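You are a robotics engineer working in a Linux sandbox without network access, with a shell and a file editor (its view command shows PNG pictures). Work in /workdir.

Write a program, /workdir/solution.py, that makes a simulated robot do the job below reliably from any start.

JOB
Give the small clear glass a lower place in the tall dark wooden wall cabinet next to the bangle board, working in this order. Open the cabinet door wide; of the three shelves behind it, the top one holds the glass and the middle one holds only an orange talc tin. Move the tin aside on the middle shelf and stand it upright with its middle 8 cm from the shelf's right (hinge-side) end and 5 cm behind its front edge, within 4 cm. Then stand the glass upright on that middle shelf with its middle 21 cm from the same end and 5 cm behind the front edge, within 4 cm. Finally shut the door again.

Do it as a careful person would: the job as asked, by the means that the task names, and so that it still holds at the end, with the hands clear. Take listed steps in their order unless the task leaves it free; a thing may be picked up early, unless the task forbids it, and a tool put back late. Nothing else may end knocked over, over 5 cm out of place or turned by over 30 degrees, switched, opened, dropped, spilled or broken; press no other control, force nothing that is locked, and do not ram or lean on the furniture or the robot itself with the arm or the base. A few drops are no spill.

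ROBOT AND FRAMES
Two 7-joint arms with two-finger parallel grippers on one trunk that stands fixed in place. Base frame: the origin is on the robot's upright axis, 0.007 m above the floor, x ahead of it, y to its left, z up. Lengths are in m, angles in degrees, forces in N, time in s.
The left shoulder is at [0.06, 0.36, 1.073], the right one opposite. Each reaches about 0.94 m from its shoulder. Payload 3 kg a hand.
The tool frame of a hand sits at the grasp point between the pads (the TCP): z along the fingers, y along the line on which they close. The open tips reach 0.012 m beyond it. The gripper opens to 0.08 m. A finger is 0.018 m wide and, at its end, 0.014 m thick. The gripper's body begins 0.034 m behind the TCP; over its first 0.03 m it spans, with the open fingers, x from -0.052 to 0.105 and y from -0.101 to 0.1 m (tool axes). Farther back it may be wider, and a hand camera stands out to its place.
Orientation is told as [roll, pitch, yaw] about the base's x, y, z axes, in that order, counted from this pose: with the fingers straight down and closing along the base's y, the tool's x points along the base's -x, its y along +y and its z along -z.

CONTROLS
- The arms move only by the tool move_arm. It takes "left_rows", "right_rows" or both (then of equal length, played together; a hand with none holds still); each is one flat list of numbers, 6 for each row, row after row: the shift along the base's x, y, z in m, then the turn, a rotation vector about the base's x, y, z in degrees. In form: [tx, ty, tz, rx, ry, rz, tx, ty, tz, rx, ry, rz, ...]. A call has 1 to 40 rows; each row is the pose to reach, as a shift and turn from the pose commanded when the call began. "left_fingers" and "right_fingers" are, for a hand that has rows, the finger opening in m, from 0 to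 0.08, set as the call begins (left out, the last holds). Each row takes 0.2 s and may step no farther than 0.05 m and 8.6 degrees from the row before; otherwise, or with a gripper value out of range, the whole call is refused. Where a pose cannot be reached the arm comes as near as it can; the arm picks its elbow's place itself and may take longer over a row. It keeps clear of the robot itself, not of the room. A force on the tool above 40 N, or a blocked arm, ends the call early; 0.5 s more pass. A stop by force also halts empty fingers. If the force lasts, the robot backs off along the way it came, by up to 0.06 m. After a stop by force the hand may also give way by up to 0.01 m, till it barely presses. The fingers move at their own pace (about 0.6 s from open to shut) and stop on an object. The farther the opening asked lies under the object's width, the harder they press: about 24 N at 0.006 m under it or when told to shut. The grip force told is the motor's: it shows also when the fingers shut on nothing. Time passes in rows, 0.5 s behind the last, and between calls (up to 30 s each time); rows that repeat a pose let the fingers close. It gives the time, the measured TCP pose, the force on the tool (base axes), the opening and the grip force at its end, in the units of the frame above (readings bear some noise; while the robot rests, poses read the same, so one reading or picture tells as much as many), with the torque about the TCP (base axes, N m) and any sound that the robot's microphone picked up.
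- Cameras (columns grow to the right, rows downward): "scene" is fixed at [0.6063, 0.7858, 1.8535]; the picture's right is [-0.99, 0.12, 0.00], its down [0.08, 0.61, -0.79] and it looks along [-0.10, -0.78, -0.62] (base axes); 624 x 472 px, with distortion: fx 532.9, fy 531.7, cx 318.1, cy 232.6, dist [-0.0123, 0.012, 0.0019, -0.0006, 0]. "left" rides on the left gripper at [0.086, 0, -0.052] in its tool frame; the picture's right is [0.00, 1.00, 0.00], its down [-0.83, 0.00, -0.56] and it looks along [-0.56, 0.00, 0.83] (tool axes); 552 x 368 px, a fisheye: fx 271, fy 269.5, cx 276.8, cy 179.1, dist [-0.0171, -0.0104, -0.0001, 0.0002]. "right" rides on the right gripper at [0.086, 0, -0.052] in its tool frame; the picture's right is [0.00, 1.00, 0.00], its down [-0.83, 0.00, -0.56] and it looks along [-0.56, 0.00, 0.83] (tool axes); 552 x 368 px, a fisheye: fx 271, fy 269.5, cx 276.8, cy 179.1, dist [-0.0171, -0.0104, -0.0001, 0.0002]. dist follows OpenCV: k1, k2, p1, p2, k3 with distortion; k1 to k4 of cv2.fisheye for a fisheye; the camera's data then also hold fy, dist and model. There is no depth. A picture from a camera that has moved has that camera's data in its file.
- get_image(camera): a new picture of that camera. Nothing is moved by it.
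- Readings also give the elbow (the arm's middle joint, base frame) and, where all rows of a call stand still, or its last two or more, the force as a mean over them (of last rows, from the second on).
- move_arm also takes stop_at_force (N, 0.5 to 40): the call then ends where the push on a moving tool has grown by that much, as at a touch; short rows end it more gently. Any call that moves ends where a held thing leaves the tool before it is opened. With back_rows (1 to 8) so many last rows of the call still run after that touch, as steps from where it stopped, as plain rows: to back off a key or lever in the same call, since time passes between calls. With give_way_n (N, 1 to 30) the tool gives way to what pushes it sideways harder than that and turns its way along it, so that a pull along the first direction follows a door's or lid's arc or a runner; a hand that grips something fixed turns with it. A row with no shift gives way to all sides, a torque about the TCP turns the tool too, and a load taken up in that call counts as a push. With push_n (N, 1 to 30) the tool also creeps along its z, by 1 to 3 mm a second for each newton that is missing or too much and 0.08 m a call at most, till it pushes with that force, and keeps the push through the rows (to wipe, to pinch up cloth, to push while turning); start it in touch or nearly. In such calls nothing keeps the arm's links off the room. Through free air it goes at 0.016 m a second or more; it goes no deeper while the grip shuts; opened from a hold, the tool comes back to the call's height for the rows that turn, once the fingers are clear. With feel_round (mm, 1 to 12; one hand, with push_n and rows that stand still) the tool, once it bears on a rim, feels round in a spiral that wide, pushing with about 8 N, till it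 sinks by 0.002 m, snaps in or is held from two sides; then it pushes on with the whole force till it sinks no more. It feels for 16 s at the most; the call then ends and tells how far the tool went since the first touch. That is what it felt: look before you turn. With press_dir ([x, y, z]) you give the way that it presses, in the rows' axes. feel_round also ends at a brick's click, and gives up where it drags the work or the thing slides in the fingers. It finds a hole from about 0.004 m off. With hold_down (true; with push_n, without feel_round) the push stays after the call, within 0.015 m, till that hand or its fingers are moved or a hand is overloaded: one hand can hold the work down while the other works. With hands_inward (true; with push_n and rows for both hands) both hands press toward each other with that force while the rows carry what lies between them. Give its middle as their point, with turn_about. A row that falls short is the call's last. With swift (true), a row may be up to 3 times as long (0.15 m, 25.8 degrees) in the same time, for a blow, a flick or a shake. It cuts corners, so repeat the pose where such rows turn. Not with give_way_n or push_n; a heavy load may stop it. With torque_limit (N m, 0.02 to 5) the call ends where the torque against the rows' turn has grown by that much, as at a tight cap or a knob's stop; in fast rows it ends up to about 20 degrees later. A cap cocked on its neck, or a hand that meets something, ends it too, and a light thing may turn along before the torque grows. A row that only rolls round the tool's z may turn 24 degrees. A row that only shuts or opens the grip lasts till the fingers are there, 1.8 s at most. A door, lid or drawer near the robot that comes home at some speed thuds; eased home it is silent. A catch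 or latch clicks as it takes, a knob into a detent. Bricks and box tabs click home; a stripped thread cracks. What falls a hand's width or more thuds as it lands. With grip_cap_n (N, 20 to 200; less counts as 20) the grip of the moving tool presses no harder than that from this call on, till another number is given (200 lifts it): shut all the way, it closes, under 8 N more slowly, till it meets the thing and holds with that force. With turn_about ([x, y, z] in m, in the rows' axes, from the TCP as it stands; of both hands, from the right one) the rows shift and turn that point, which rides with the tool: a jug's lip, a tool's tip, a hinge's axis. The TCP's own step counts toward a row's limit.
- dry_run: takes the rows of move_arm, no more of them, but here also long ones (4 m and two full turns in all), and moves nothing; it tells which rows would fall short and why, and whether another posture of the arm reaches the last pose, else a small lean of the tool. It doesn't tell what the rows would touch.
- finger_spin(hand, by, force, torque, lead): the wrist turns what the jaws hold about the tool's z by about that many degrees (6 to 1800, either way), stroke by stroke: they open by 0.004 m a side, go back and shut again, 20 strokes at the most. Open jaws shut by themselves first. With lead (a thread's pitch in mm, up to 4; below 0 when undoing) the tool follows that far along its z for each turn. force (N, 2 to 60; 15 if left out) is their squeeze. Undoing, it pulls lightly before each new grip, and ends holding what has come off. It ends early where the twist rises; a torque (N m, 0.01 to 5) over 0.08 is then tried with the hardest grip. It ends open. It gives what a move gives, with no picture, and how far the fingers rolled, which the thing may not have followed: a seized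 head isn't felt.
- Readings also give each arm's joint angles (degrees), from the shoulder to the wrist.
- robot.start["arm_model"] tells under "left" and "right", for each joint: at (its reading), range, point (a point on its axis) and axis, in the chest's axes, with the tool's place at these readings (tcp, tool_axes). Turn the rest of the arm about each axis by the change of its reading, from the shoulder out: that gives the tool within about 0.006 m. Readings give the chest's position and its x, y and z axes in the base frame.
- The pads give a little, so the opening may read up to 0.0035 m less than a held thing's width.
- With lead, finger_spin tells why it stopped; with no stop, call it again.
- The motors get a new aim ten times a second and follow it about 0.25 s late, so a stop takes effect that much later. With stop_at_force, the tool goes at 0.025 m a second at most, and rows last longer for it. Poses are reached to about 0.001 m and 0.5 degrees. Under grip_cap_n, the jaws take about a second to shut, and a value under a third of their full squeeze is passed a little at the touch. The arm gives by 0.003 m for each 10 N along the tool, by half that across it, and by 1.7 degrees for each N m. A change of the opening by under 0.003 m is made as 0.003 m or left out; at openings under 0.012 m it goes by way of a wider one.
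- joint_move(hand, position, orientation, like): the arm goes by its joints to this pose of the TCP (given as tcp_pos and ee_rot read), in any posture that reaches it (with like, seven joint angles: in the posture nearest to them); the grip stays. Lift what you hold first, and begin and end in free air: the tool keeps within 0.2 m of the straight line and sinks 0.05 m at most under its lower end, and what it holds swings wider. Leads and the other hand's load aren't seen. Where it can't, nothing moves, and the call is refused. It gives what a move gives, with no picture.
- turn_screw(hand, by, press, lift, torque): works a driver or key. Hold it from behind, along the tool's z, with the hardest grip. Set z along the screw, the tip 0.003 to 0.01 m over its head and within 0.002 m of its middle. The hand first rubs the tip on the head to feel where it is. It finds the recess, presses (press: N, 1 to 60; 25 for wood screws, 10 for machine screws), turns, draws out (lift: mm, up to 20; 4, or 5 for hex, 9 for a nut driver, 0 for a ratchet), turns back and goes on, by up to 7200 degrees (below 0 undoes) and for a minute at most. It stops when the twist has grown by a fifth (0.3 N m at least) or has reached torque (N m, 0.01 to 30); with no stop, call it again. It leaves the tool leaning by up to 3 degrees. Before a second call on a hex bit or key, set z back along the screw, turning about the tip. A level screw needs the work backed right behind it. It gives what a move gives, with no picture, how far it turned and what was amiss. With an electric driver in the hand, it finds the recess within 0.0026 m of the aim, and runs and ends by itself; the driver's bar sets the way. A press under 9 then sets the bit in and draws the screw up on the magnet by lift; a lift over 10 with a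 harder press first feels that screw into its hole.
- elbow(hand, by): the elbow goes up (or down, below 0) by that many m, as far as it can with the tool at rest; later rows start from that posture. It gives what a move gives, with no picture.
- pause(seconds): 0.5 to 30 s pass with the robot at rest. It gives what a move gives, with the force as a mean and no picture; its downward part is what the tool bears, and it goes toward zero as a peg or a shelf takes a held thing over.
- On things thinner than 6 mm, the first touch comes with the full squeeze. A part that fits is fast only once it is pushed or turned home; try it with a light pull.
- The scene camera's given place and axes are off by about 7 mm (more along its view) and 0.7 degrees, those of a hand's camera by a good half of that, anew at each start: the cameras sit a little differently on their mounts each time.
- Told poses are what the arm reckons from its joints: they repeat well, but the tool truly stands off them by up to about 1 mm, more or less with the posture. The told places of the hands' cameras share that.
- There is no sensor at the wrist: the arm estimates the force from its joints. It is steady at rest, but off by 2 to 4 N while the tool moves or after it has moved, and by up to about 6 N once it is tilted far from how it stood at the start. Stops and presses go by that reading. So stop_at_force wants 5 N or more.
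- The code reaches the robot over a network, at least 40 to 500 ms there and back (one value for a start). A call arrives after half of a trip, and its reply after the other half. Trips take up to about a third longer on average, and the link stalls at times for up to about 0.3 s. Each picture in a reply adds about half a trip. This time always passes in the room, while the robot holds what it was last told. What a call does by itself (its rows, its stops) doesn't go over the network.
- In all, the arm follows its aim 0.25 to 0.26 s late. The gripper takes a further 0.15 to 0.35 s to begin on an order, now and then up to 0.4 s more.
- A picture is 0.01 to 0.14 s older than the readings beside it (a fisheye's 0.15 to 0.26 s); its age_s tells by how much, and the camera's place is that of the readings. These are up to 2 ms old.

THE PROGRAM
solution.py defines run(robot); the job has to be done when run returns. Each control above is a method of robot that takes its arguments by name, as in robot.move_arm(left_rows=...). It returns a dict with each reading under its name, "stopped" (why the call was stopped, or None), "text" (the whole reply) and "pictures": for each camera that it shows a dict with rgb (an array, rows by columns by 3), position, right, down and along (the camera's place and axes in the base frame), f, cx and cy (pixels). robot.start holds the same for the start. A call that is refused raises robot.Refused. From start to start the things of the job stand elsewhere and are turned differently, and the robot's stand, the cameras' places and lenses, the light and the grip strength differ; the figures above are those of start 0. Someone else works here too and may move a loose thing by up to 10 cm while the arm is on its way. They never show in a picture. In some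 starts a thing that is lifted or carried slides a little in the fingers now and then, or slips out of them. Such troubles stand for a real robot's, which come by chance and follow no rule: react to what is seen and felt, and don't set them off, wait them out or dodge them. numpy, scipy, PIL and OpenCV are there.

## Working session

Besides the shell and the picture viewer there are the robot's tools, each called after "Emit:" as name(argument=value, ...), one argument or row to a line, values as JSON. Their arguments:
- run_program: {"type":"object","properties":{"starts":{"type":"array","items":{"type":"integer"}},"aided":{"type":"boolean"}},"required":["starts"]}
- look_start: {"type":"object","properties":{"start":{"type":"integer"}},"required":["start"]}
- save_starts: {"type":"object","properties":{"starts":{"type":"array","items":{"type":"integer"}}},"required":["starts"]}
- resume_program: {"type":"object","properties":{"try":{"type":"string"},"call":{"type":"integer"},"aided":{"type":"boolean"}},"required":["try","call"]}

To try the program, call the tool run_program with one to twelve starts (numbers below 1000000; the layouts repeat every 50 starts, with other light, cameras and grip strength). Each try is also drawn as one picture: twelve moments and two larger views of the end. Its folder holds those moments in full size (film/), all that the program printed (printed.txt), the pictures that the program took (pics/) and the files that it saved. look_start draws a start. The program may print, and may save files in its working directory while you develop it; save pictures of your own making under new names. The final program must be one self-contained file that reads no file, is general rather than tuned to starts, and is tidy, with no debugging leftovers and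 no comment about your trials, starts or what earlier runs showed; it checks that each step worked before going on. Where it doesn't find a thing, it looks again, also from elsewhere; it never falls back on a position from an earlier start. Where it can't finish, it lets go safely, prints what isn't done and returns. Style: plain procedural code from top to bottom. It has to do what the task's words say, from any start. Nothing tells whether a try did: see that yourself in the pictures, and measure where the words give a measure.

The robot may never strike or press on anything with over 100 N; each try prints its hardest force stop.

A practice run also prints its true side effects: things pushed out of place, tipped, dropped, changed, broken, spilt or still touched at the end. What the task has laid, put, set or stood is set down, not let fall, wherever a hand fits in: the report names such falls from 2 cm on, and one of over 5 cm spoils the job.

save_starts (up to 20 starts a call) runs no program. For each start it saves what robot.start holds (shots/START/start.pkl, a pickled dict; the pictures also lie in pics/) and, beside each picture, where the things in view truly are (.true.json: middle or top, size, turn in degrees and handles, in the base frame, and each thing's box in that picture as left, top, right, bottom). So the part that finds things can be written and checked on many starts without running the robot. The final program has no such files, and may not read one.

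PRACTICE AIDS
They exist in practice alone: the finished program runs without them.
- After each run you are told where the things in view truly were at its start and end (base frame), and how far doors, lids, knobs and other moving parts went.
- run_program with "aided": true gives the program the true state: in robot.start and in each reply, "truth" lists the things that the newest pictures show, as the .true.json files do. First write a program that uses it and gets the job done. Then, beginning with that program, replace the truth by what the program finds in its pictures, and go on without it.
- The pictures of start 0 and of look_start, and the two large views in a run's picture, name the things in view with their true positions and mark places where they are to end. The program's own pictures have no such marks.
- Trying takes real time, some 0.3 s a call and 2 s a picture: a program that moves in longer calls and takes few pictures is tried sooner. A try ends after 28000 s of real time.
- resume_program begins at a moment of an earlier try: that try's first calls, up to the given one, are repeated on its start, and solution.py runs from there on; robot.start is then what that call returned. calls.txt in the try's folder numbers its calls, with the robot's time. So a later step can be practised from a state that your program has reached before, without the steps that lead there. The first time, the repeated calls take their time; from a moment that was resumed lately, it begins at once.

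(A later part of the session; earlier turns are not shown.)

View /workdir/pics/m1.png

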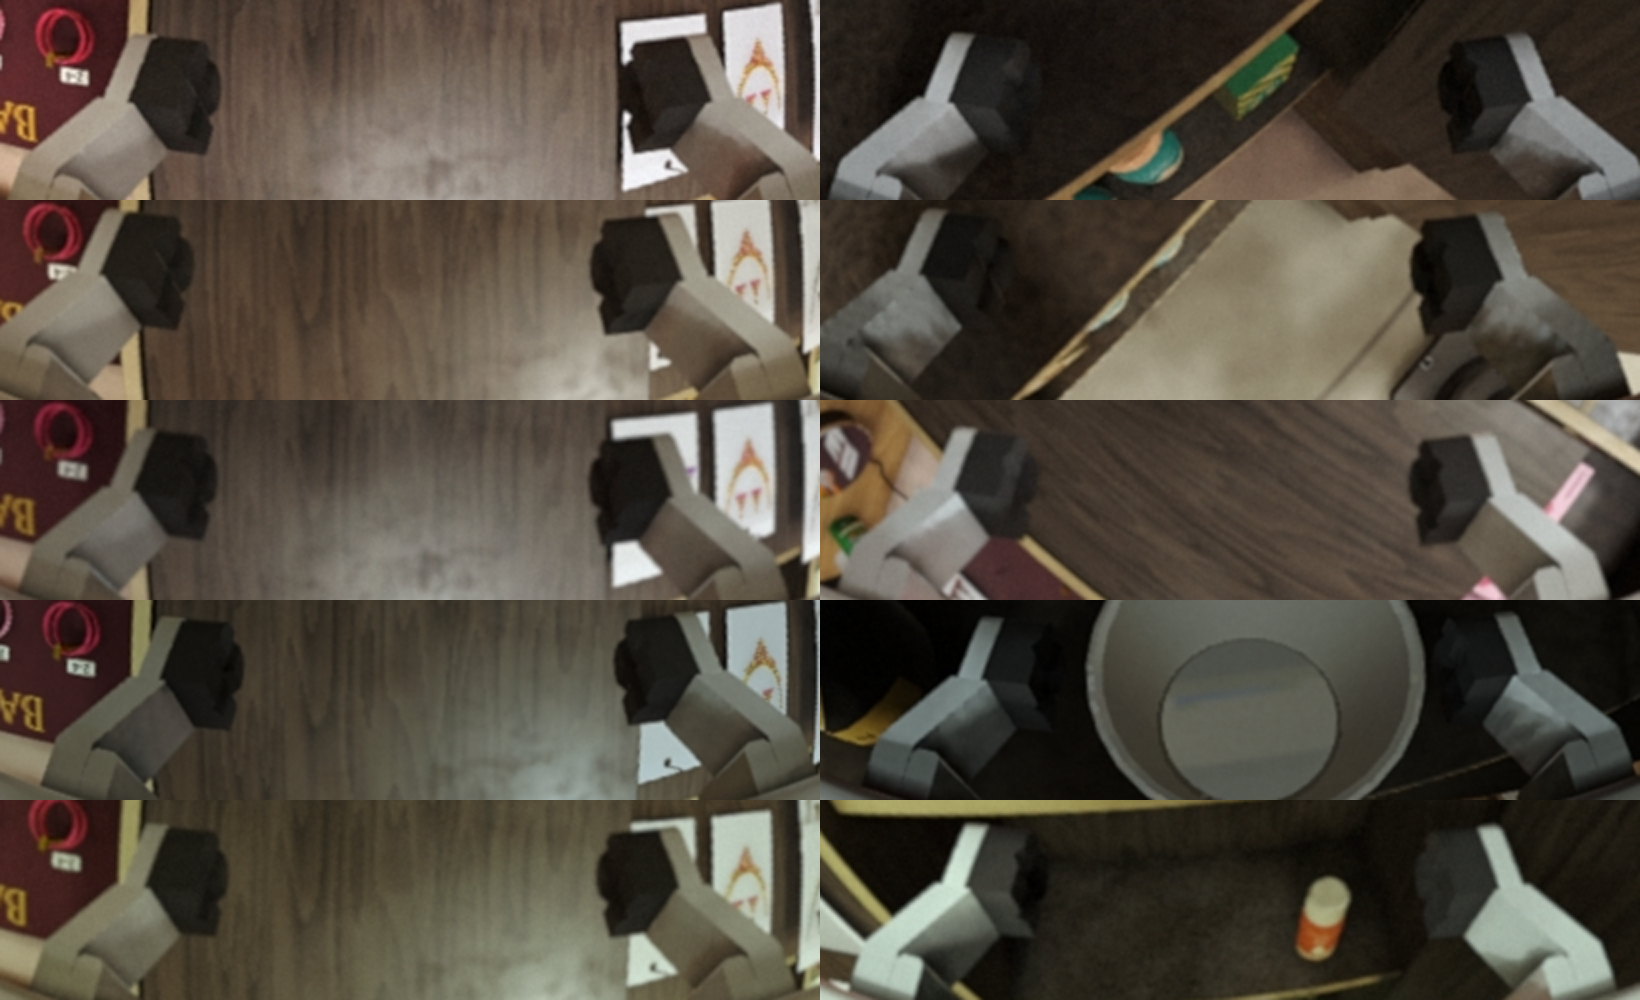

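```bash
cd /workdir && ls . src runs && cat src/a_head.py src/b_geom.py
```

```text
.:
K6.pkl
cal.py
e1.py
ex1.py
ex2.py
ex3.py
ex4.py
ex5.py
head.py
jm.py
kin.py
kinpart.py
off1.py
off2.py
off3.py
off4.py
pics
runs
shots
solution.py
src
start0
summ.py

runs:
003_start6
004_start6
005_start6
006_start6
007_start6
008_start6
009_start0
010_start1
010_start2
010_start3
010_start4
011_start0
012_start4
013_start4
014_start4
015_start4
016_start35

src:
a_head.py
b_geom.py
c_plan.py
d2_see.py
d_see.py
e_move.py
f_aided.py
p1.py
p2.py
z_dev.py
"""Moves the small glass from the top shelf of the wall cabinet to its middle shelf.

The cabinet, its door, the tin and the glass are found with the hand cameras. Each motion is
played through on a model of the arms and the furniture before it is made.
Lengths are in m, angles in degrees, forces in N.
"""
import itertools

import cv2
import numpy as np
from scipy.optimize import least_squares, minimize
from scipy.spatial.transform import Rotation

# The furniture's build in the cabinet's frame: its origin lies on the floor under the hinge,
# x points into the cabinet and y along the shut door, away from the hinge.
FRONT_X = 0.004
STRIPS_Y = (-0.009, 0.449)              # the pale front edges of the two side panels
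DOOR_WIDTH = 0.439
HANDLE = np.array([-0.031, 0.389, 1.07])
SHELF_FRONT_X, SHELF_END_Y = 0.032, 0.01
MIDDLE_SHELF_Z, TOP_SHELF_Z = 0.95, 1.32
WIDE_OPEN = 95.0

TIN = {"name": "tin", "radius": 0.0215, "height": 0.125,
       "goal": np.array([SHELF_FRONT_X + 0.05, SHELF_END_Y + 0.08, MIDDLE_SHELF_Z])}
GLASS = {"name": "glass", "radius": 0.028, "height": 0.06,
         "goal": np.array([SHELF_FRONT_X + 0.05, SHELF_END_Y + 0.21, MIDDLE_SHELF_Z])}

# The robot.
OTHER = {"left": "right", "right": "left"}
FINGERS_DOWN = np.diag([-1.0, 1.0, -1.0])
PLATE_FRONT_X = 0.165
PAD_AHEAD = 0.003                       # from the TCP to the middle of the pads
FULL_OPENING, HANDLE_OPENING = 0.08, 0.036
HANDLE_STAND_OFF, THING_STAND_OFF, LIFT = 0.05, 0.11, 0.012
UPRIGHT = np.array([0.0, 0.0, 0.0, 0.0, 0.0, 180.0, 0.0])
PARKED = np.array([0.0, -55.0, -30.0, 80.0, -15.0, 100.0, 0.0])
UP = np.array([0.0, 0.0, 1.0])

# Balls that cover the upright right arm: (link, x, y, z, radius), counted from the shoulder.
# The left arm is its mirror image.
LINK_BALLS = [
    (0, 0, 0, -0.26, 0.085), (0, 0, 0, -0.17, 0.062), (0, 0, -0.03, -0.09, 0.065),
    (0, 0, -0.072, 0, 0.06), (1, 0, 0, 0, 0.062), (1, 0, 0.072, 0, 0.06),
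    (1, 0, 0.04, 0.075, 0.062), (1, 0, 0, 0.14, 0.06), (2, 0, 0, 0.22, 0.06),
    (2, 0.04, 0.035, 0.275, 0.06), (2, 0.083, 0.058, 0.316, 0.056),
    (3, 0.083, 0, 0.316, 0.056), (3, 0.083, -0.058, 0.316, 0.056),
    (3, 0.04, -0.035, 0.36, 0.06), (3, 0, 0, 0.42, 0.06), (4, 0, 0.005, 0.48, 0.058),
    (4, 0, 0.05, 0.53, 0.048), (4, 0, 0.08, 0.58, 0.037), (4, 0, 0.09, 0.635, 0.038),
    (4, 0, 0.08, 0.7, 0.055), (5, 0, 0.01, 0.7, 0.054), (5, 0.088, 0, 0.735, 0.05),
    (5, 0.088, 0, 0.68, 0.05), (6, 0.088, 0, 0.62, 0.048),
    (6, 0.064, -0.064, 0.617, 0.03), (6, 0.112, -0.064, 0.617, 0.03)]
# Balls that cover the gripper's body and its camera: (x, y, z, radius) in the tool frame.
BODY_BALLS = (
    [(0, y, z, 0.031) for y in np.linspace(-0.07, 0.07, 7) for z in (-0.065, -0.095)]
    + [(x, y, z, 0.012) for x in (-0.014, 0.014) for y in (-0.09, 0.09) for z in (-0.046, -0.1)]
    + [(-0.043, -0.008, -0.054, 0.012), (-0.043, 0.008, -0.054, 0.012), (-0.034, 0, -0.08, 0.021),
       (0.092, 0, -0.066, 0.029), (0.055, 0, -0.085, 0.018)])
ARM_BALL_COUNT = len(LINK_BALLS) + len(BODY_BALLS)
# The gap that each ball should keep, the fingers' four included. The slack of a posture is
# its smallest gap in these units.
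WANTED_GAPS = np.repeat([0.025, 0.008, 0.004], [len(LINK_BALLS), len(BODY_BALLS), 4])


class Unfinished(Exception):
    """The job can't be carried on."""


# ---------------------------------------------------------------- geometry

def turn_about(axis, angle):
    """Rotation matrices about a unit axis, for one angle or an array of them."""
    skew = np.cross(np.eye(3), axis)
    angle = np.radians(angle)[..., None, None]
    return np.eye(3) + np.sin(angle) * skew + (1 - np.cos(angle)) * (skew @ skew)


def points(x, y, z):
    return np.stack(np.broadcast_arrays(x, y, z), axis=-1).astype(float)


def tool_axes(yaw, pitch, roll=0.0):
    """Axes of a tool that heads for yaw and dips by pitch; at roll 0 its camera is on top."""
    level = np.array([[0.0, 0.0, 1.0], [0.0, -1.0, 0.0], [1.0, 0.0, 0.0]])
    return turn_about(UP, yaw) @ turn_about([0, 1, 0], pitch) @ level @ turn_about(UP, roll)


def to_base(cabinet, places):
    """From the cabinet's frame to the base frame; cabinet is [x, y, z, yaw]."""
    return places @ turn_about(UP, cabinet[3]).T + cabinet[:3]


def to_cabinet(cabinet, places):
    return (places - cabinet[:3]) @ turn_about(UP, cabinet[3])


def swung(cabinet, angle):
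    """The frame that rides with the door when it stands at that angle."""
    return cabinet + [0, 0, 0, angle]


# ---------------------------------------------------------------- model of the arms

def link_frames(arm, postures):
    """Turn and shift of each link, for an array of postures."""
    turn, shift, turns, shifts = np.eye(3), np.zeros(3), [], []
    for joint, (point, axis) in enumerate(zip(arm["point"], arm["axis"])):
        pivot = shift + turn @ point
        turn = turn @ turn_about(axis, postures[:, joint] - arm["at"][joint])
        shift = pivot - turn @ point
        turns.append(turn)
        shifts.append(shift)
    return np.stack(turns, axis=1), np.stack(shifts, axis=1)


def forward(arm, postures):
    """The TCP, the tool's axes, and the joints' points and axes, for an array of postures."""
    turns, shifts = link_frames(arm, postures)
    return (turns[:, 6] @ arm["tcp"] + shifts[:, 6], turns[:, 6] @ arm["tool_axes"].T,
            np.einsum("njab,jb->nja", turns, arm["point"]) + shifts,
            np.einsum("njab,jb->nja", turns, arm["axis"]))


def arm_model(start, hand):
    """The arm as it stands upright in the base frame, with the balls that cover it."""
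    arm = {key: np.array(value, float) for key, value in start["arm_model"][hand].items()}
    arm["axis"] /= np.linalg.norm(arm["axis"], axis=1, keepdims=True)
    tcp, axes, point, axis = (part[0] for part in forward(arm, UPRIGHT[None]))
    tcp, point = tcp + start["chest position"], point + start["chest position"]
    links, body = np.array(LINK_BALLS), np.array(BODY_BALLS)
    if hand == "left":
        links[:, 2] *= -1
    link = np.r_[links[:, 0].astype(int), [6] * len(body)]
    arm.update(at=UPRIGHT, tcp=tcp, tool_axes=axes.T, point=point, axis=axis, link=link,
               centre=np.vstack([point[0] + links[:, 1:4], tcp + body[:, :3] @ axes.T]),
               radius=np.r_[links[:, 4], body[:, 3]])
    return arm


def inverse(arm, postures, places, axes, rounds):
    """Steps the postures to the poses by least joint motion, as the robot's own control does."""
    for _ in range(rounds):
        tcp, now, point, axis = forward(arm, postures)
        twist = 0.5 * np.cross(now, axes, axis=-2).sum(axis=-1)
        error = np.hstack([places - tcp, 0.3 * twist])
        jacobian = np.concatenate([np.cross(axis, tcp[:, None] - point), 0.3 * axis], axis=2)
        normal = jacobian.transpose(0, 2, 1) @ jacobian + 1e-4 * np.eye(6)
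        step = np.degrees(jacobian @ np.linalg.solve(normal, error[..., None]))[..., 0]
        step /= np.maximum(1, np.abs(step).max(axis=1, keepdims=True) / 30)
        postures = np.clip(postures + step, *arm["range"].T)
    tcp, now, _, _ = forward(arm, postures)
    miss = np.linalg.norm(places - tcp, axis=1) + 0.2 * np.linalg.norm(axes - now, axis=(1, 2))
    return postures, miss < 0.003


def balls(arm, postures, opening):
    """Centres and radii of the balls that cover the arm; those of the fingers come last."""
    fingers = np.array([[0, side * (opening / 2 + out), z]
                        for side in (-1, 1) for out, z in ((0.006, 0.003), (0.014, -0.019))])
    centre = np.vstack([arm["centre"], arm["tcp"] + fingers @ arm["tool_axes"]])
    link = np.r_[arm["link"], [6] * 4]
    turns, shifts = link_frames(arm, postures)
    return (np.einsum("nkab,kb->nka", turns[:, link], centre) + shifts[:, link],
            np.r_[arm["radius"], 0.011, 0.013, 0.011, 0.013])


# ---------------------------------------------------------------- model of the room

# Boxes as (x from, x to, y from, y to, z from, z to).
STAND_BOXES = [                                     # in the base frame
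    (-0.22, PLATE_FRONT_X, -0.52, 0.52, 0, 0.75),   # plate
    (-0.21, -0.15, -0.03, 0.03, 0, 1.55),           # mast
    (-0.23, -0.05, -0.09, 0.09, 1.48, 1.63),        # head
    (-2, 2, 0.6, 2, 0, 1.0), (-2, 2, -2, -0.6, 0, 1.0),
    (-2, 2, 0.95, 2, 0, 3), (-2, 2, -2, -0.95, 0, 3), (-2, -0.42, -2, 2, 0, 3)]
FURNITURE_BOXES = [                                 # in the cabinet's frame
    (0.003, 0.24, -0.018, 0.001, 0.55, 2.1),        # side panel at the hinge
    (0.003, 0.24, 0.439, 2.0, 0.55, 2.1),           # other side panel and the next cabinet
    (-0.055, 0.01, 0.48, 2.0, 0.55, 1.7),           # cards on their hooks
    (0.222, 1.0, -2.0, 2.0, 0, 3),                  # back and wall
    (SHELF_FRONT_X, 0.24, 0, 0.44, 0.55, MIDDLE_SHELF_Z),
    (SHELF_FRONT_X - 0.004, 0.24, 0, 0.44, TOP_SHELF_Z - 0.022, TOP_SHELF_Z),
    (0.003, 0.24, -0.8, 0.44, 1.655, 2.1),          # roof and the open shelves
    (-0.22, 0.24, -1.2, -0.05, 0, 0.92),            # counter
    (0.03, 0.24, -1.2, -0.02, 0, 1.7)]              # bangle board and what stands before it
DOOR_BOX = (FRONT_X, 0.023, 0, DOOR_WIDTH, 0.56, 1.67)
HANDLE_BOX = (-0.037, FRONT_X, 0.383, 0.395, 1.0, 1.142)


def box_gap(places, box):
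    outside = [np.maximum(np.maximum(box[2 * k] - places[..., k], places[..., k] - box[2 * k + 1]), 0)
               for k in range(3)]
    return np.sqrt(outside[0] ** 2 + outside[1] ** 2 + outside[2] ** 2)


def cylinder_gap(places, foot, radius, height):
    x, y, z = np.moveaxis(places - foot, -1, 0)
    return np.hypot(np.maximum(np.hypot(x, y) - radius, 0), np.maximum(np.maximum(-z, z - height), 0))


def slack(job, hand, postures, opening, door=None):
    """How well each posture keeps off its limits, the robot and the room: 1 is enough, 0 a touch.

    door gives the door's angle for each posture while the hand is at its handle.
    """
    arm, cabinet = job["arms"][hand], job["cabinet"]
    centres, radii = balls(arm, postures, opening)
    gap = np.min([box_gap(centres, box) for box in STAND_BOXES], axis=0)
    others, sizes = balls(job["arms"][OTHER[hand]], posture_of(job, OTHER[hand])[None], FULL_OPENING)
    for centre, size in zip(others[0], sizes):
        if size > 0.02:
            gap = np.minimum(gap, np.sqrt(((centres - centre) ** 2) @ np.ones(3)) - size - 0.015)
    near, far = arm["link"] <= 2, np.flatnonzero(arm["link"] >= 5)
    for index in np.flatnonzero(near):
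        apart = np.sqrt(((centres[:, far] - centres[:, [index]]) ** 2) @ np.ones(3))
        gap[:, far] = np.minimum(gap[:, far], apart - radii[index] - 0.01)
    if cabinet is not None:
        inside = to_cabinet(cabinet, centres)
        on_door = inside @ turn_about(UP, job["door"] if door is None else door)
        to_handle = box_gap(on_door, HANDLE_BOX)
        if door is not None:
            to_handle[:, ARM_BALL_COUNT:] = 1
        gap = np.min([gap, to_handle, box_gap(on_door, DOOR_BOX)]
                     + [box_gap(inside, box) for box in FURNITURE_BOXES]
                     + [cylinder_gap(inside, *shape) for shape in job["standing"].values()], axis=0)
    room = ((gap - radii) / WANTED_GAPS)[:, 2:].min(axis=1)
    low, high = arm["range"].T
    return np.minimum(room, np.minimum(postures - low, high - postures).min(axis=1) / 7)


def play(job, hand, postures, opening, places, axes, doors=None):
    """The least slack along each of several paths of the tool, begun in those postures.

    A path that fails gets, below 0, the share of it that is left over.
    """
    postures, least, rows = postures.copy(), np.full(len(postures), 9.0), places.shape[1]
    for row in range(rows):
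        live = np.flatnonzero(least > 0)
        if not len(live):
            break
        moved, reached = inverse(job["arms"][hand], postures[live], places[live, row], axes[live, row], 2)
        smooth = np.abs(moved - postures[live]).max(axis=1) < 16
        room = slack(job, hand, moved, opening, None if doors is None else doors[live, row])
        least[live] = np.where(reached & smooth & (room > 0), np.minimum(least[live], room), row / rows - 1)
        postures[live] = moved
    return least


def search(job, hand, opening, ranges, lay_out, count=700, generations=7):
    """Breeds the choices within ranges, and a first posture, toward the path with most merit.

    lay_out(choices) gives the paths as play takes them, and a bonus for each.
    The result is the best choice, with its posture, slack and merit.
    """
    arm, now, random = job["arms"][hand], posture_of(job, hand), job["random"]
    low, high = np.array(list(ranges.values()), float).T
    values = random.uniform(low, high, (3 * count, len(low)))
    seeds = random.uniform([-90, -70, -100, 60, -150, 0, -170], [120, 60, 100, 150, 150, 120, 90], (3 * count, 7))
    seeds[:count // 2] = now
    for generation in range(generations):
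        path, bonus = lay_out(dict(zip(ranges, values.T[..., None])))
        postures, _ = inverse(arm, seeds, path[0][:, 0], path[1][:, 0], 10 if generation else 25)
        room = play(job, hand, postures, opening, *path)
        merit = (np.minimum(room, 2) + 12 * np.minimum(room, 0.9)
                 + np.ravel(bonus) - np.abs(postures - now).max(axis=1) / 300)
        order = np.argsort(-merit)[:count // 12]
        best = dict(zip(ranges, values[order[0]]), hand=hand, posture=postures[order[0]],
                    slack=room[order[0]], merit=merit[order[0]])
        parents = np.resize(order, count)
        spread = (np.arange(count) >= len(order))[:, None] * random.uniform(0.2, 1, (count, 1)) * 0.88 ** generation
        values = np.clip(values[parents] + spread * random.normal(0, (high - low) / 5, (count, len(low))), low, high)
        seeds = postures[parents] + spread * random.normal(0, 25, (count, 7))
    return best


def joint_way(job, hand, goal):
    """Postures that lead through free air to the goal, from two random trees grown to meet."""
    now, opening = posture_of(job, hand), job["readings"][hand + "_grip_width"]
    ends = np.array([now, goal])
    end_slack = slack(job, hand, ends, opening)

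    def free(a, b):
        line = np.linspace(a, b, int(np.abs(b - a).max() / 1.5) + 2)
        from_ends = np.abs(line[:, None] - ends).max(axis=2)
        wanted = np.minimum((np.minimum(end_slack, 1.5) - 0.3 + from_ends / 30).min(axis=1), 1.5)
        return bool((slack(job, hand, line, opening) > wanted).all())

    trees, way = ([[now]], [[goal]]), [now, goal] if free(now, goal) else None
    for attempt in range(3000):
        if way:
            break
        grown, other = trees[attempt % 2], trees[1 - attempt % 2]
        target = now + job["random"].uniform(size=7) * (goal - now) + job["random"].normal(0, 30, 7)
        branch = min(grown, key=lambda b: np.linalg.norm(b[-1] - target))
        tip = branch[-1] + (target - branch[-1]) * job["random"].uniform(0.1, 1)
        if free(branch[-1], tip):
            grown.append(branch + [tip])
            match = min(other, key=lambda b: np.linalg.norm(b[-1] - tip))
            if free(tip, match[-1]):
                way = (grown[-1] + match[::-1])[::1 - 2 * (attempt % 2)]
    if not way:
        raise Unfinished(f"the {hand} arm finds no free way")
    index, short = 0, []
    while index < len(way) - 1:
        index = max(k for k in range(index + 1, len(way)) if k == index + 1 or free(way[index], way[k]))
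        short.append(way[index])
    return short


def posture_of(job, hand):
    return np.array(job["readings"][hand + "_joint angles"], float)
```

```bash
cd /workdir && cat src/c_plan.py src/d_see.py src/d2_see.py
```

```text
# ---------------------------------------------------------------- plans

def plan_view(job, hand, eye, target, roll, leeway):
    """A posture in which the hand's camera looks from about eye at target (cabinet's frame)."""
    def lay_out(choice):
        shift = points(choice["x"], choice["y"], choice["z"])
        camera = to_base(job["cabinet"], eye + leeway * shift)
        x, y, z = np.moveaxis(to_base(job["cabinet"], np.array(target)) - camera, -1, 0)
        axes = tool_axes(np.degrees(np.arctan2(y, x)), -np.degrees(np.arctan2(z, np.hypot(x, y))),
                         roll + 15 * choice["roll"]) @ turn_about([0, 1, 0], 34.0)
        off_centre = (shift ** 2).sum(axis=2) + choice["roll"] ** 2
        return (camera - axes @ [0.086, 0, -0.052], axes), -0.3 * off_centre

    return search(job, hand, FULL_OPENING, dict.fromkeys(("x", "y", "z", "roll"), (-1, 1)), lay_out, 200, 4)


def handle_poses(cabinet, grip, angles, stand_off=0.0):
    """Poses of a tool that holds the handle's bar, or stands off it, at those angles of the door."""
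    share = np.clip((angles - grip["from"]) / (grip["to"] - grip["from"]), 0, 1)
    skew = (1 - share) ** 2 * grip["skew0"] + 2 * share * (1 - share) * grip["skew1"] + share ** 2 * grip["skew2"]
    axes = tool_axes(cabinet[3] + angles + skew, grip["pitch"], 180 * np.round(grip["flip"]))
    bar = to_base(cabinet, turn_about(UP, angles) @ (HANDLE + 0.036 * UP))
    return bar - (PAD_AHEAD + np.reshape(stand_off, (-1, 1))) * axes[..., 2], axes


def swing_path(cabinet, grip):
    """The path to the handle, round with the door and off it again, with the door's angles."""
    doors = grip["from"] + (grip["to"] - grip["from"]) * np.r_[[0] * 4, np.linspace(0, 1, 33), [1] * 4]
    stand_off = np.r_[np.linspace(HANDLE_STAND_OFF, 0, 5), [0] * 31, np.linspace(0, HANDLE_STAND_OFF, 5)]
    return (*handle_poses(cabinet, grip, doors, stand_off), doors)


def plan_swing(job, target):
    """A hand and a grip on the handle that take the door to the target, or else far toward it."""
    now, plans = job["door"], []

    def lay_out(grip):
        return swing_path(job["cabinet"], grip), 8 * (grip["to"] - now) / (target - now)

    for least, hand in itertools.product((1, 0.1), ("left", "right")):
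        ranges = {"from": (now, now), "to": sorted((now + least * (target - now), target)), "flip": (0, 1),
                  "pitch": (-10, 68), "skew0": (-50, 20), "skew1": (-60, 40), "skew2": (-50, 20)}
        alone = dict(job, readings={**job["readings"], OTHER[hand] + "_joint angles": PARKED})
        plans.append(search(alone, hand, HANDLE_OPENING, ranges, lay_out))
        print("swing", plans[-1])  # DEV
        if least == 1 and plans[-1]["slack"] > 0.9:
            return plans[-1]
    return max(plans, key=lambda plan: plan["merit"])


def hold_height(thing, pitch):
    """How high above its foot the pads take a thing, so that its top stays off the gripper's body."""
    dip = np.radians(np.maximum(pitch, 1))
    return thing["height"] - np.minimum((0.032 - thing["radius"] * np.cos(dip)) / np.sin(dip), 0.38 * thing["height"])


def hold_pose(cabinet, thing, pitch, foot, heading):
    """Pose of a tool whose pads lie on a thing that stands at foot (cabinet's frame)."""
    axes = tool_axes(cabinet[3] + heading, pitch)
    return to_base(cabinet, foot + points(0, 0, hold_height(thing, pitch))) - PAD_AHEAD * axes[..., 2], axes


def carry_stations(thing, foot, way):
    """The stations of a carry: each a place of the thing's foot and a heading of the tool."""
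    goal, lift = thing["goal"], LIFT * UP
    stations = {"before": (foot - THING_STAND_OFF * turn_about(UP, way["take"] + way["slant"])[..., 0], way["take"]),
                "at": (foot, way["take"]), "lifted": (foot + lift, way["take"])}
    if foot[2] > goal[2] + 0.1:
        stations["out"] = (points(way["out x"], foot[1] + way["out y"], foot[2] + LIFT), way["out"])
        stations["down"] = (points(way["out x"], way["down y"], goal[2] + 2 * LIFT), way["down"])
    stations.update(over=(goal + lift, way["put"]), put=(goal, way["put"]),
                    away=(goal + lift - THING_STAND_OFF * turn_about(UP, way["put"])[..., 0], way["put"]))
    return stations


def carry_path(cabinet, thing, foot, way):
    steps = {"at": 5, "lifted": 1, "out": 5, "down": 12, "over": 7, "put": 1, "away": 5}
    places, axes = [], []
    for (_, (foot0, heading0)), (name, (foot1, heading1)) in itertools.pairwise(carry_stations(thing, foot, way).items()):
        share = np.linspace(0, 1, steps[name] + 1)[bool(places):]
        leg = hold_pose(cabinet, thing, way["pitch"], foot0 + share[:, None] * (foot1 - foot0),
                        heading0 + share * (heading1 - heading0))
        places.append(leg[0])
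        axes.append(leg[1])
    return np.concatenate(places, axis=-2), np.concatenate(axes, axis=-3)


def plan_carry(job, thing, foot):
    """How the left hand takes the thing from foot to its goal."""
    ranges = {"pitch": (8, 42), "take": (-60, 35), "slant": (-16, 5), "put": (-50, 10), "out": (-45, 20), "down": (-55, 10),
              "out x": (-0.08, -0.035), "out y": (-0.01, 0.04), "down y": (0.17, 0.27)}

    def lay_out(way):
        return carry_path(job["cabinet"], thing, foot, way), -way["pitch"] / 60 - np.abs(way["slant"]) / 60

    return search(job, "left", FULL_OPENING, ranges, lay_out)


def widest_angle(cabinet):
    """How far the door opens before its edge comes to the robot's plate."""
    angles = np.arange(0, WIDE_OPEN + 0.1, 0.5)
    edge = to_base(cabinet, turn_about(UP, angles) @ [FRONT_X, DOOR_WIDTH, 0])
    return angles[np.logical_and.accumulate(edge[:, 0] > PLATE_FRONT_X + 0.003)].max()


# ---------------------------------------------------------------- seeing

# What the cabinet and its surroundings look like: a rough colour and a flat box, in its frame.
DARK_WOOD, PALE_WOOD, WALL, CARD = (62, 50, 42), (150, 115, 65), (175, 150, 130), (170, 170, 165)
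LANDMARKS = [
    (DARK_WOOD, (0, 0, 0.01, 0.4, 0.6, 1.6)),               # door
    ((65, 28, 36), (0.215, 0.215, -0.64, -0.1, 1.04, 1.6)),  # bangle board
    (WALL, (0.22, 0.22, -0.4, -0.1, 0.87, 1.02)),
    (WALL, (0.22, 0.22, -0.78, -0.67, 1.04, 1.6)),
    (PALE_WOOD, (-0.17, -0.1, -0.66, -0.06, 0.85, 0.85)),   # counter's top
    (PALE_WOOD, (-0.1, 0.2, -0.38, -0.32, 0.85, 0.85)),
    (DARK_WOOD, (-0.16, -0.16, -0.64, -0.07, 0.3, 0.8)),    # counter's front
    (CARD, (-0.01, -0.01, 0.5, 0.62, 0.85, 1.03)),          # panel with cards
    (CARD, (-0.01, -0.01, 0.5, 0.8, 1.15, 1.33)),
    (DARK_WOOD, (0, 0, 0.47, 0.82, 1.05, 1.13)),
    (DARK_WOOD, (0, 0, 0.47, 0.7, 0.6, 0.82))]


def camera_axes(picture):
    return np.column_stack([picture["right"], picture["down"], picture["along"]])


def sample(picture, image, places):
    """Values of a hand camera's image at places in the base frame, and which of them are in view."""
    x, y, z = np.moveaxis((places - picture["position"]) @ camera_axes(picture), -1, 0)
    aside = np.hypot(x, y) + 1e-9
    angle = np.arctan2(aside, z)
    bent = angle * np.polyval([*picture["dist"][::-1], 1], angle ** 2)
    across, down = bent * x / aside, bent * y / aside
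    column, row = picture["cx"] + picture["f"] * across, picture["cy"] + picture["fy"] * down
    behind_hand = (down > 0.56) | ((down > 0.22) & (np.abs(across) > picture["opening"] * 4.5 - 0.04))
    seen = (angle < 0.98) & (row > 1) & ~behind_hand
    maps = [part.reshape(len(part), -1).astype(np.float32) for part in (column, row)]
    values = cv2.remap(image, *maps, cv2.INTER_LINEAR, borderMode=cv2.BORDER_REPLICATE)
    return values.reshape(seen.shape + image.shape[2:]), seen


def log_colours(picture, blur):
    return np.log(cv2.GaussianBlur(picture["rgb"].astype(np.float32), (0, 0), blur) + 8)


def masked_mean(values, mask, axis):
    return (values * mask).sum(axis=axis) / np.maximum(mask.sum(axis=axis), 1)


def rough_cabinet(pictures, random):
    """The cabinet's pose under which the landmarks fit the pictures best, and that fit (1 at most)."""
    spots, colours = [], []
    for colour, box in LANDMARKS:
        low, high = np.reshape(box, (3, 2)).T
        count = int(120 * np.sqrt(np.prod(np.sort(high - low)[1:])))
        spots.append(random.uniform(low, high, (count, 3)))
        colours += [colour] * count
    tones = np.array([[1 / 3, 1 / 3, 1 / 3], [1.5, -1.5, 0], [0, 1.5, -1.5]], np.float32).T
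    spots, expected = np.vstack(spots), np.log(np.array(colours) + 8) @ tones
    images = [log_colours(picture, 3) @ tones for picture in pictures]
    poses = random.uniform([0.3, -0.6, 0, -55], [1.0, 0.6, 0, 55], (12000, 4))
    for spread in (1, 0.7, 0.4, 0.2, 0.1, 0):
        places = spots @ turn_about(UP, poses[:, 3]).transpose(0, 2, 1) + poses[:, None, :3]
        score, total = 0, 0
        for picture, image in zip(pictures, images):
            values, seen = sample(picture, image, places)
            error = values - expected
            error -= np.clip(masked_mean(error, seen[..., None], 1), -0.5, 0.5)[:, None]
            score = score + ((np.exp(-(error ** 2).sum(axis=2) / 0.18) - 0.25) * seen).sum(axis=1)
            total = total + seen.sum(axis=1)
        order = np.argsort(-score)[:50]
        best, fit = poses[order[0]], score[order[0]] / max(total[order[0]], 150) + 0.25
        poses = np.repeat(poses[order], 30, axis=0) + spread * random.normal(0, [0.03, 0.03, 0, 4], (1500, 4))
    return best, fit


def remounted(picture, mount):
    """The picture with its camera shifted and turned by the error of its mount."""
    axes = camera_axes(picture)
    right, down, along = (axes @ Rotation.from_rotvec(mount[3:], degrees=True).as_matrix()).T
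    return dict(picture, position=picture["position"] + axes @ mount[:3], right=right, down=down, along=along)


def strip_sights(picture, cabinet, strip, reach):
    """Rays, in the camera's axes, to the middle of a pale strip, sought within reach of its place."""
    start, end, across = np.array(strip)
    offsets = np.arange(-reach - STRIP_WIDTH, reach + STRIP_WIDTH, 0.0005)
    middles = np.linspace(start, end, 12 * 8).reshape(12, 8, 1, 3)
    paleness = picture["rgb"].astype(np.float32) @ np.float32([0.6, 0.6, -0.8])
    values, seen = sample(picture, paleness, to_base(cabinet, middles + offsets[:, None] * across))
    profiles = cv2.GaussianBlur(values.mean(axis=1), (25, 1), 4)
    slopes, half = np.gradient(profiles, axis=1), round(STRIP_WIDTH / 0.001)
    rise, fall = slopes[:, :-2 * half], -slopes[:, 2 * half:]
    strength = np.sqrt(np.maximum(rise, 0) * np.maximum(fall, 0))
    found = seen.all(axis=(1, 2)) & (strength.max(axis=1) > STRENGTH)
    places = middles.mean(axis=(1, 2)) + offsets[half + strength.argmax(axis=1), None] * across
    rays = (to_base(cabinet, places[found]) - picture["position"]) @ camera_axes(picture)
    return rays / np.linalg.norm(rays, axis=1, keepdims=True)


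def fit_cabinet(job):
    """Fits the cabinet's pose and the left camera's mount to the pale strips in all views so far.

    Gives, for each strip, in how many views it lies where the fit has it.
    """
    def misses(guess):
        for picture, name, rays in sights:
            picture = remounted(picture, guess[4:])
            normal = np.cross(*(to_base(guess[:4], np.array(STRIPS[name][:2])) - picture["position"]))
            yield picture["f"] * rays @ camera_axes(picture).T @ normal / np.linalg.norm(normal)

    def errors(guess):
        return np.concatenate([*misses(guess), PRIOR * (guess - expected) / spreads])

    expected = np.r_[job["cabinet"] * [1, 1, 0, 1], np.zeros(6)]
    spreads = np.array([0.05, 0.05, 0.01, 4, 0.003, 0.003, 0.004, 0.3, 0.3, 0.3])
    for reach in (0.05, 0.02, 0.008):
        sights = [(picture, name, strip_sights(remounted(picture, job["mount"]), job["cabinet"], STRIPS[name], reach))
                  for picture, names in job["views"] for name in names]
        guess = least_squares(errors, np.r_[job["cabinet"], job["mount"]], x_scale=spreads, loss="soft_l1").x
        job["cabinet"], job["mount"] = guess[:4], guess[4:]
    matched = [name for (_, name, _), miss in zip(sights, misses(guess)) if (np.abs(miss) < 1.5).sum() >= 3]
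    job["dbg"] = [(name, miss.round(1)) for (_, name, _), miss in zip(sights, misses(guess))]; job["sights"] = sights
    return {name: matched.count(name) for name in STRIPS}


def door_angle(job, pictures, angles):
    """The angle at which the door's wood grain agrees best between the pictures, and how well."""
    grains = []
    for picture in pictures:
        picture = remounted(picture, job["mount"])
        turns = turn_about(UP, angles)
        eye = to_cabinet(job["cabinet"], picture["position"]) @ turns
        face = points(np.where(eye[:, 0] < 0, *DOOR_BOX[:2])[:, None, None], np.arange(0.1, 0.42, 0.001),
                      np.arange(1.16, 1.6, 0.004)[:, None])
        places = to_base(job["cabinet"], np.einsum("nab,nijb->nija", turns, face))
        values, seen = sample(picture, log_colours(picture, 0.5).mean(axis=2), places.reshape(-1, *places.shape[2:]))
        grain = cv2.GaussianBlur(values, (9, 5), 1.5) - cv2.GaussianBlur(values, (31, 5), 6, sigmaY=1.5)
        grains.append((np.clip(grain, -0.05, 0.05) * seen).reshape(len(angles), -1))
    agreement = np.mean([(a * b).sum(axis=1) / np.sqrt((a * a).sum(axis=1) * (b * b).sum(axis=1) + 1e-3)
                         for a, b in itertools.combinations(grains, 2)], axis=0)
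    job["dbg"] = agreement
    return angles[agreement.argmax()], agreement.max()
```

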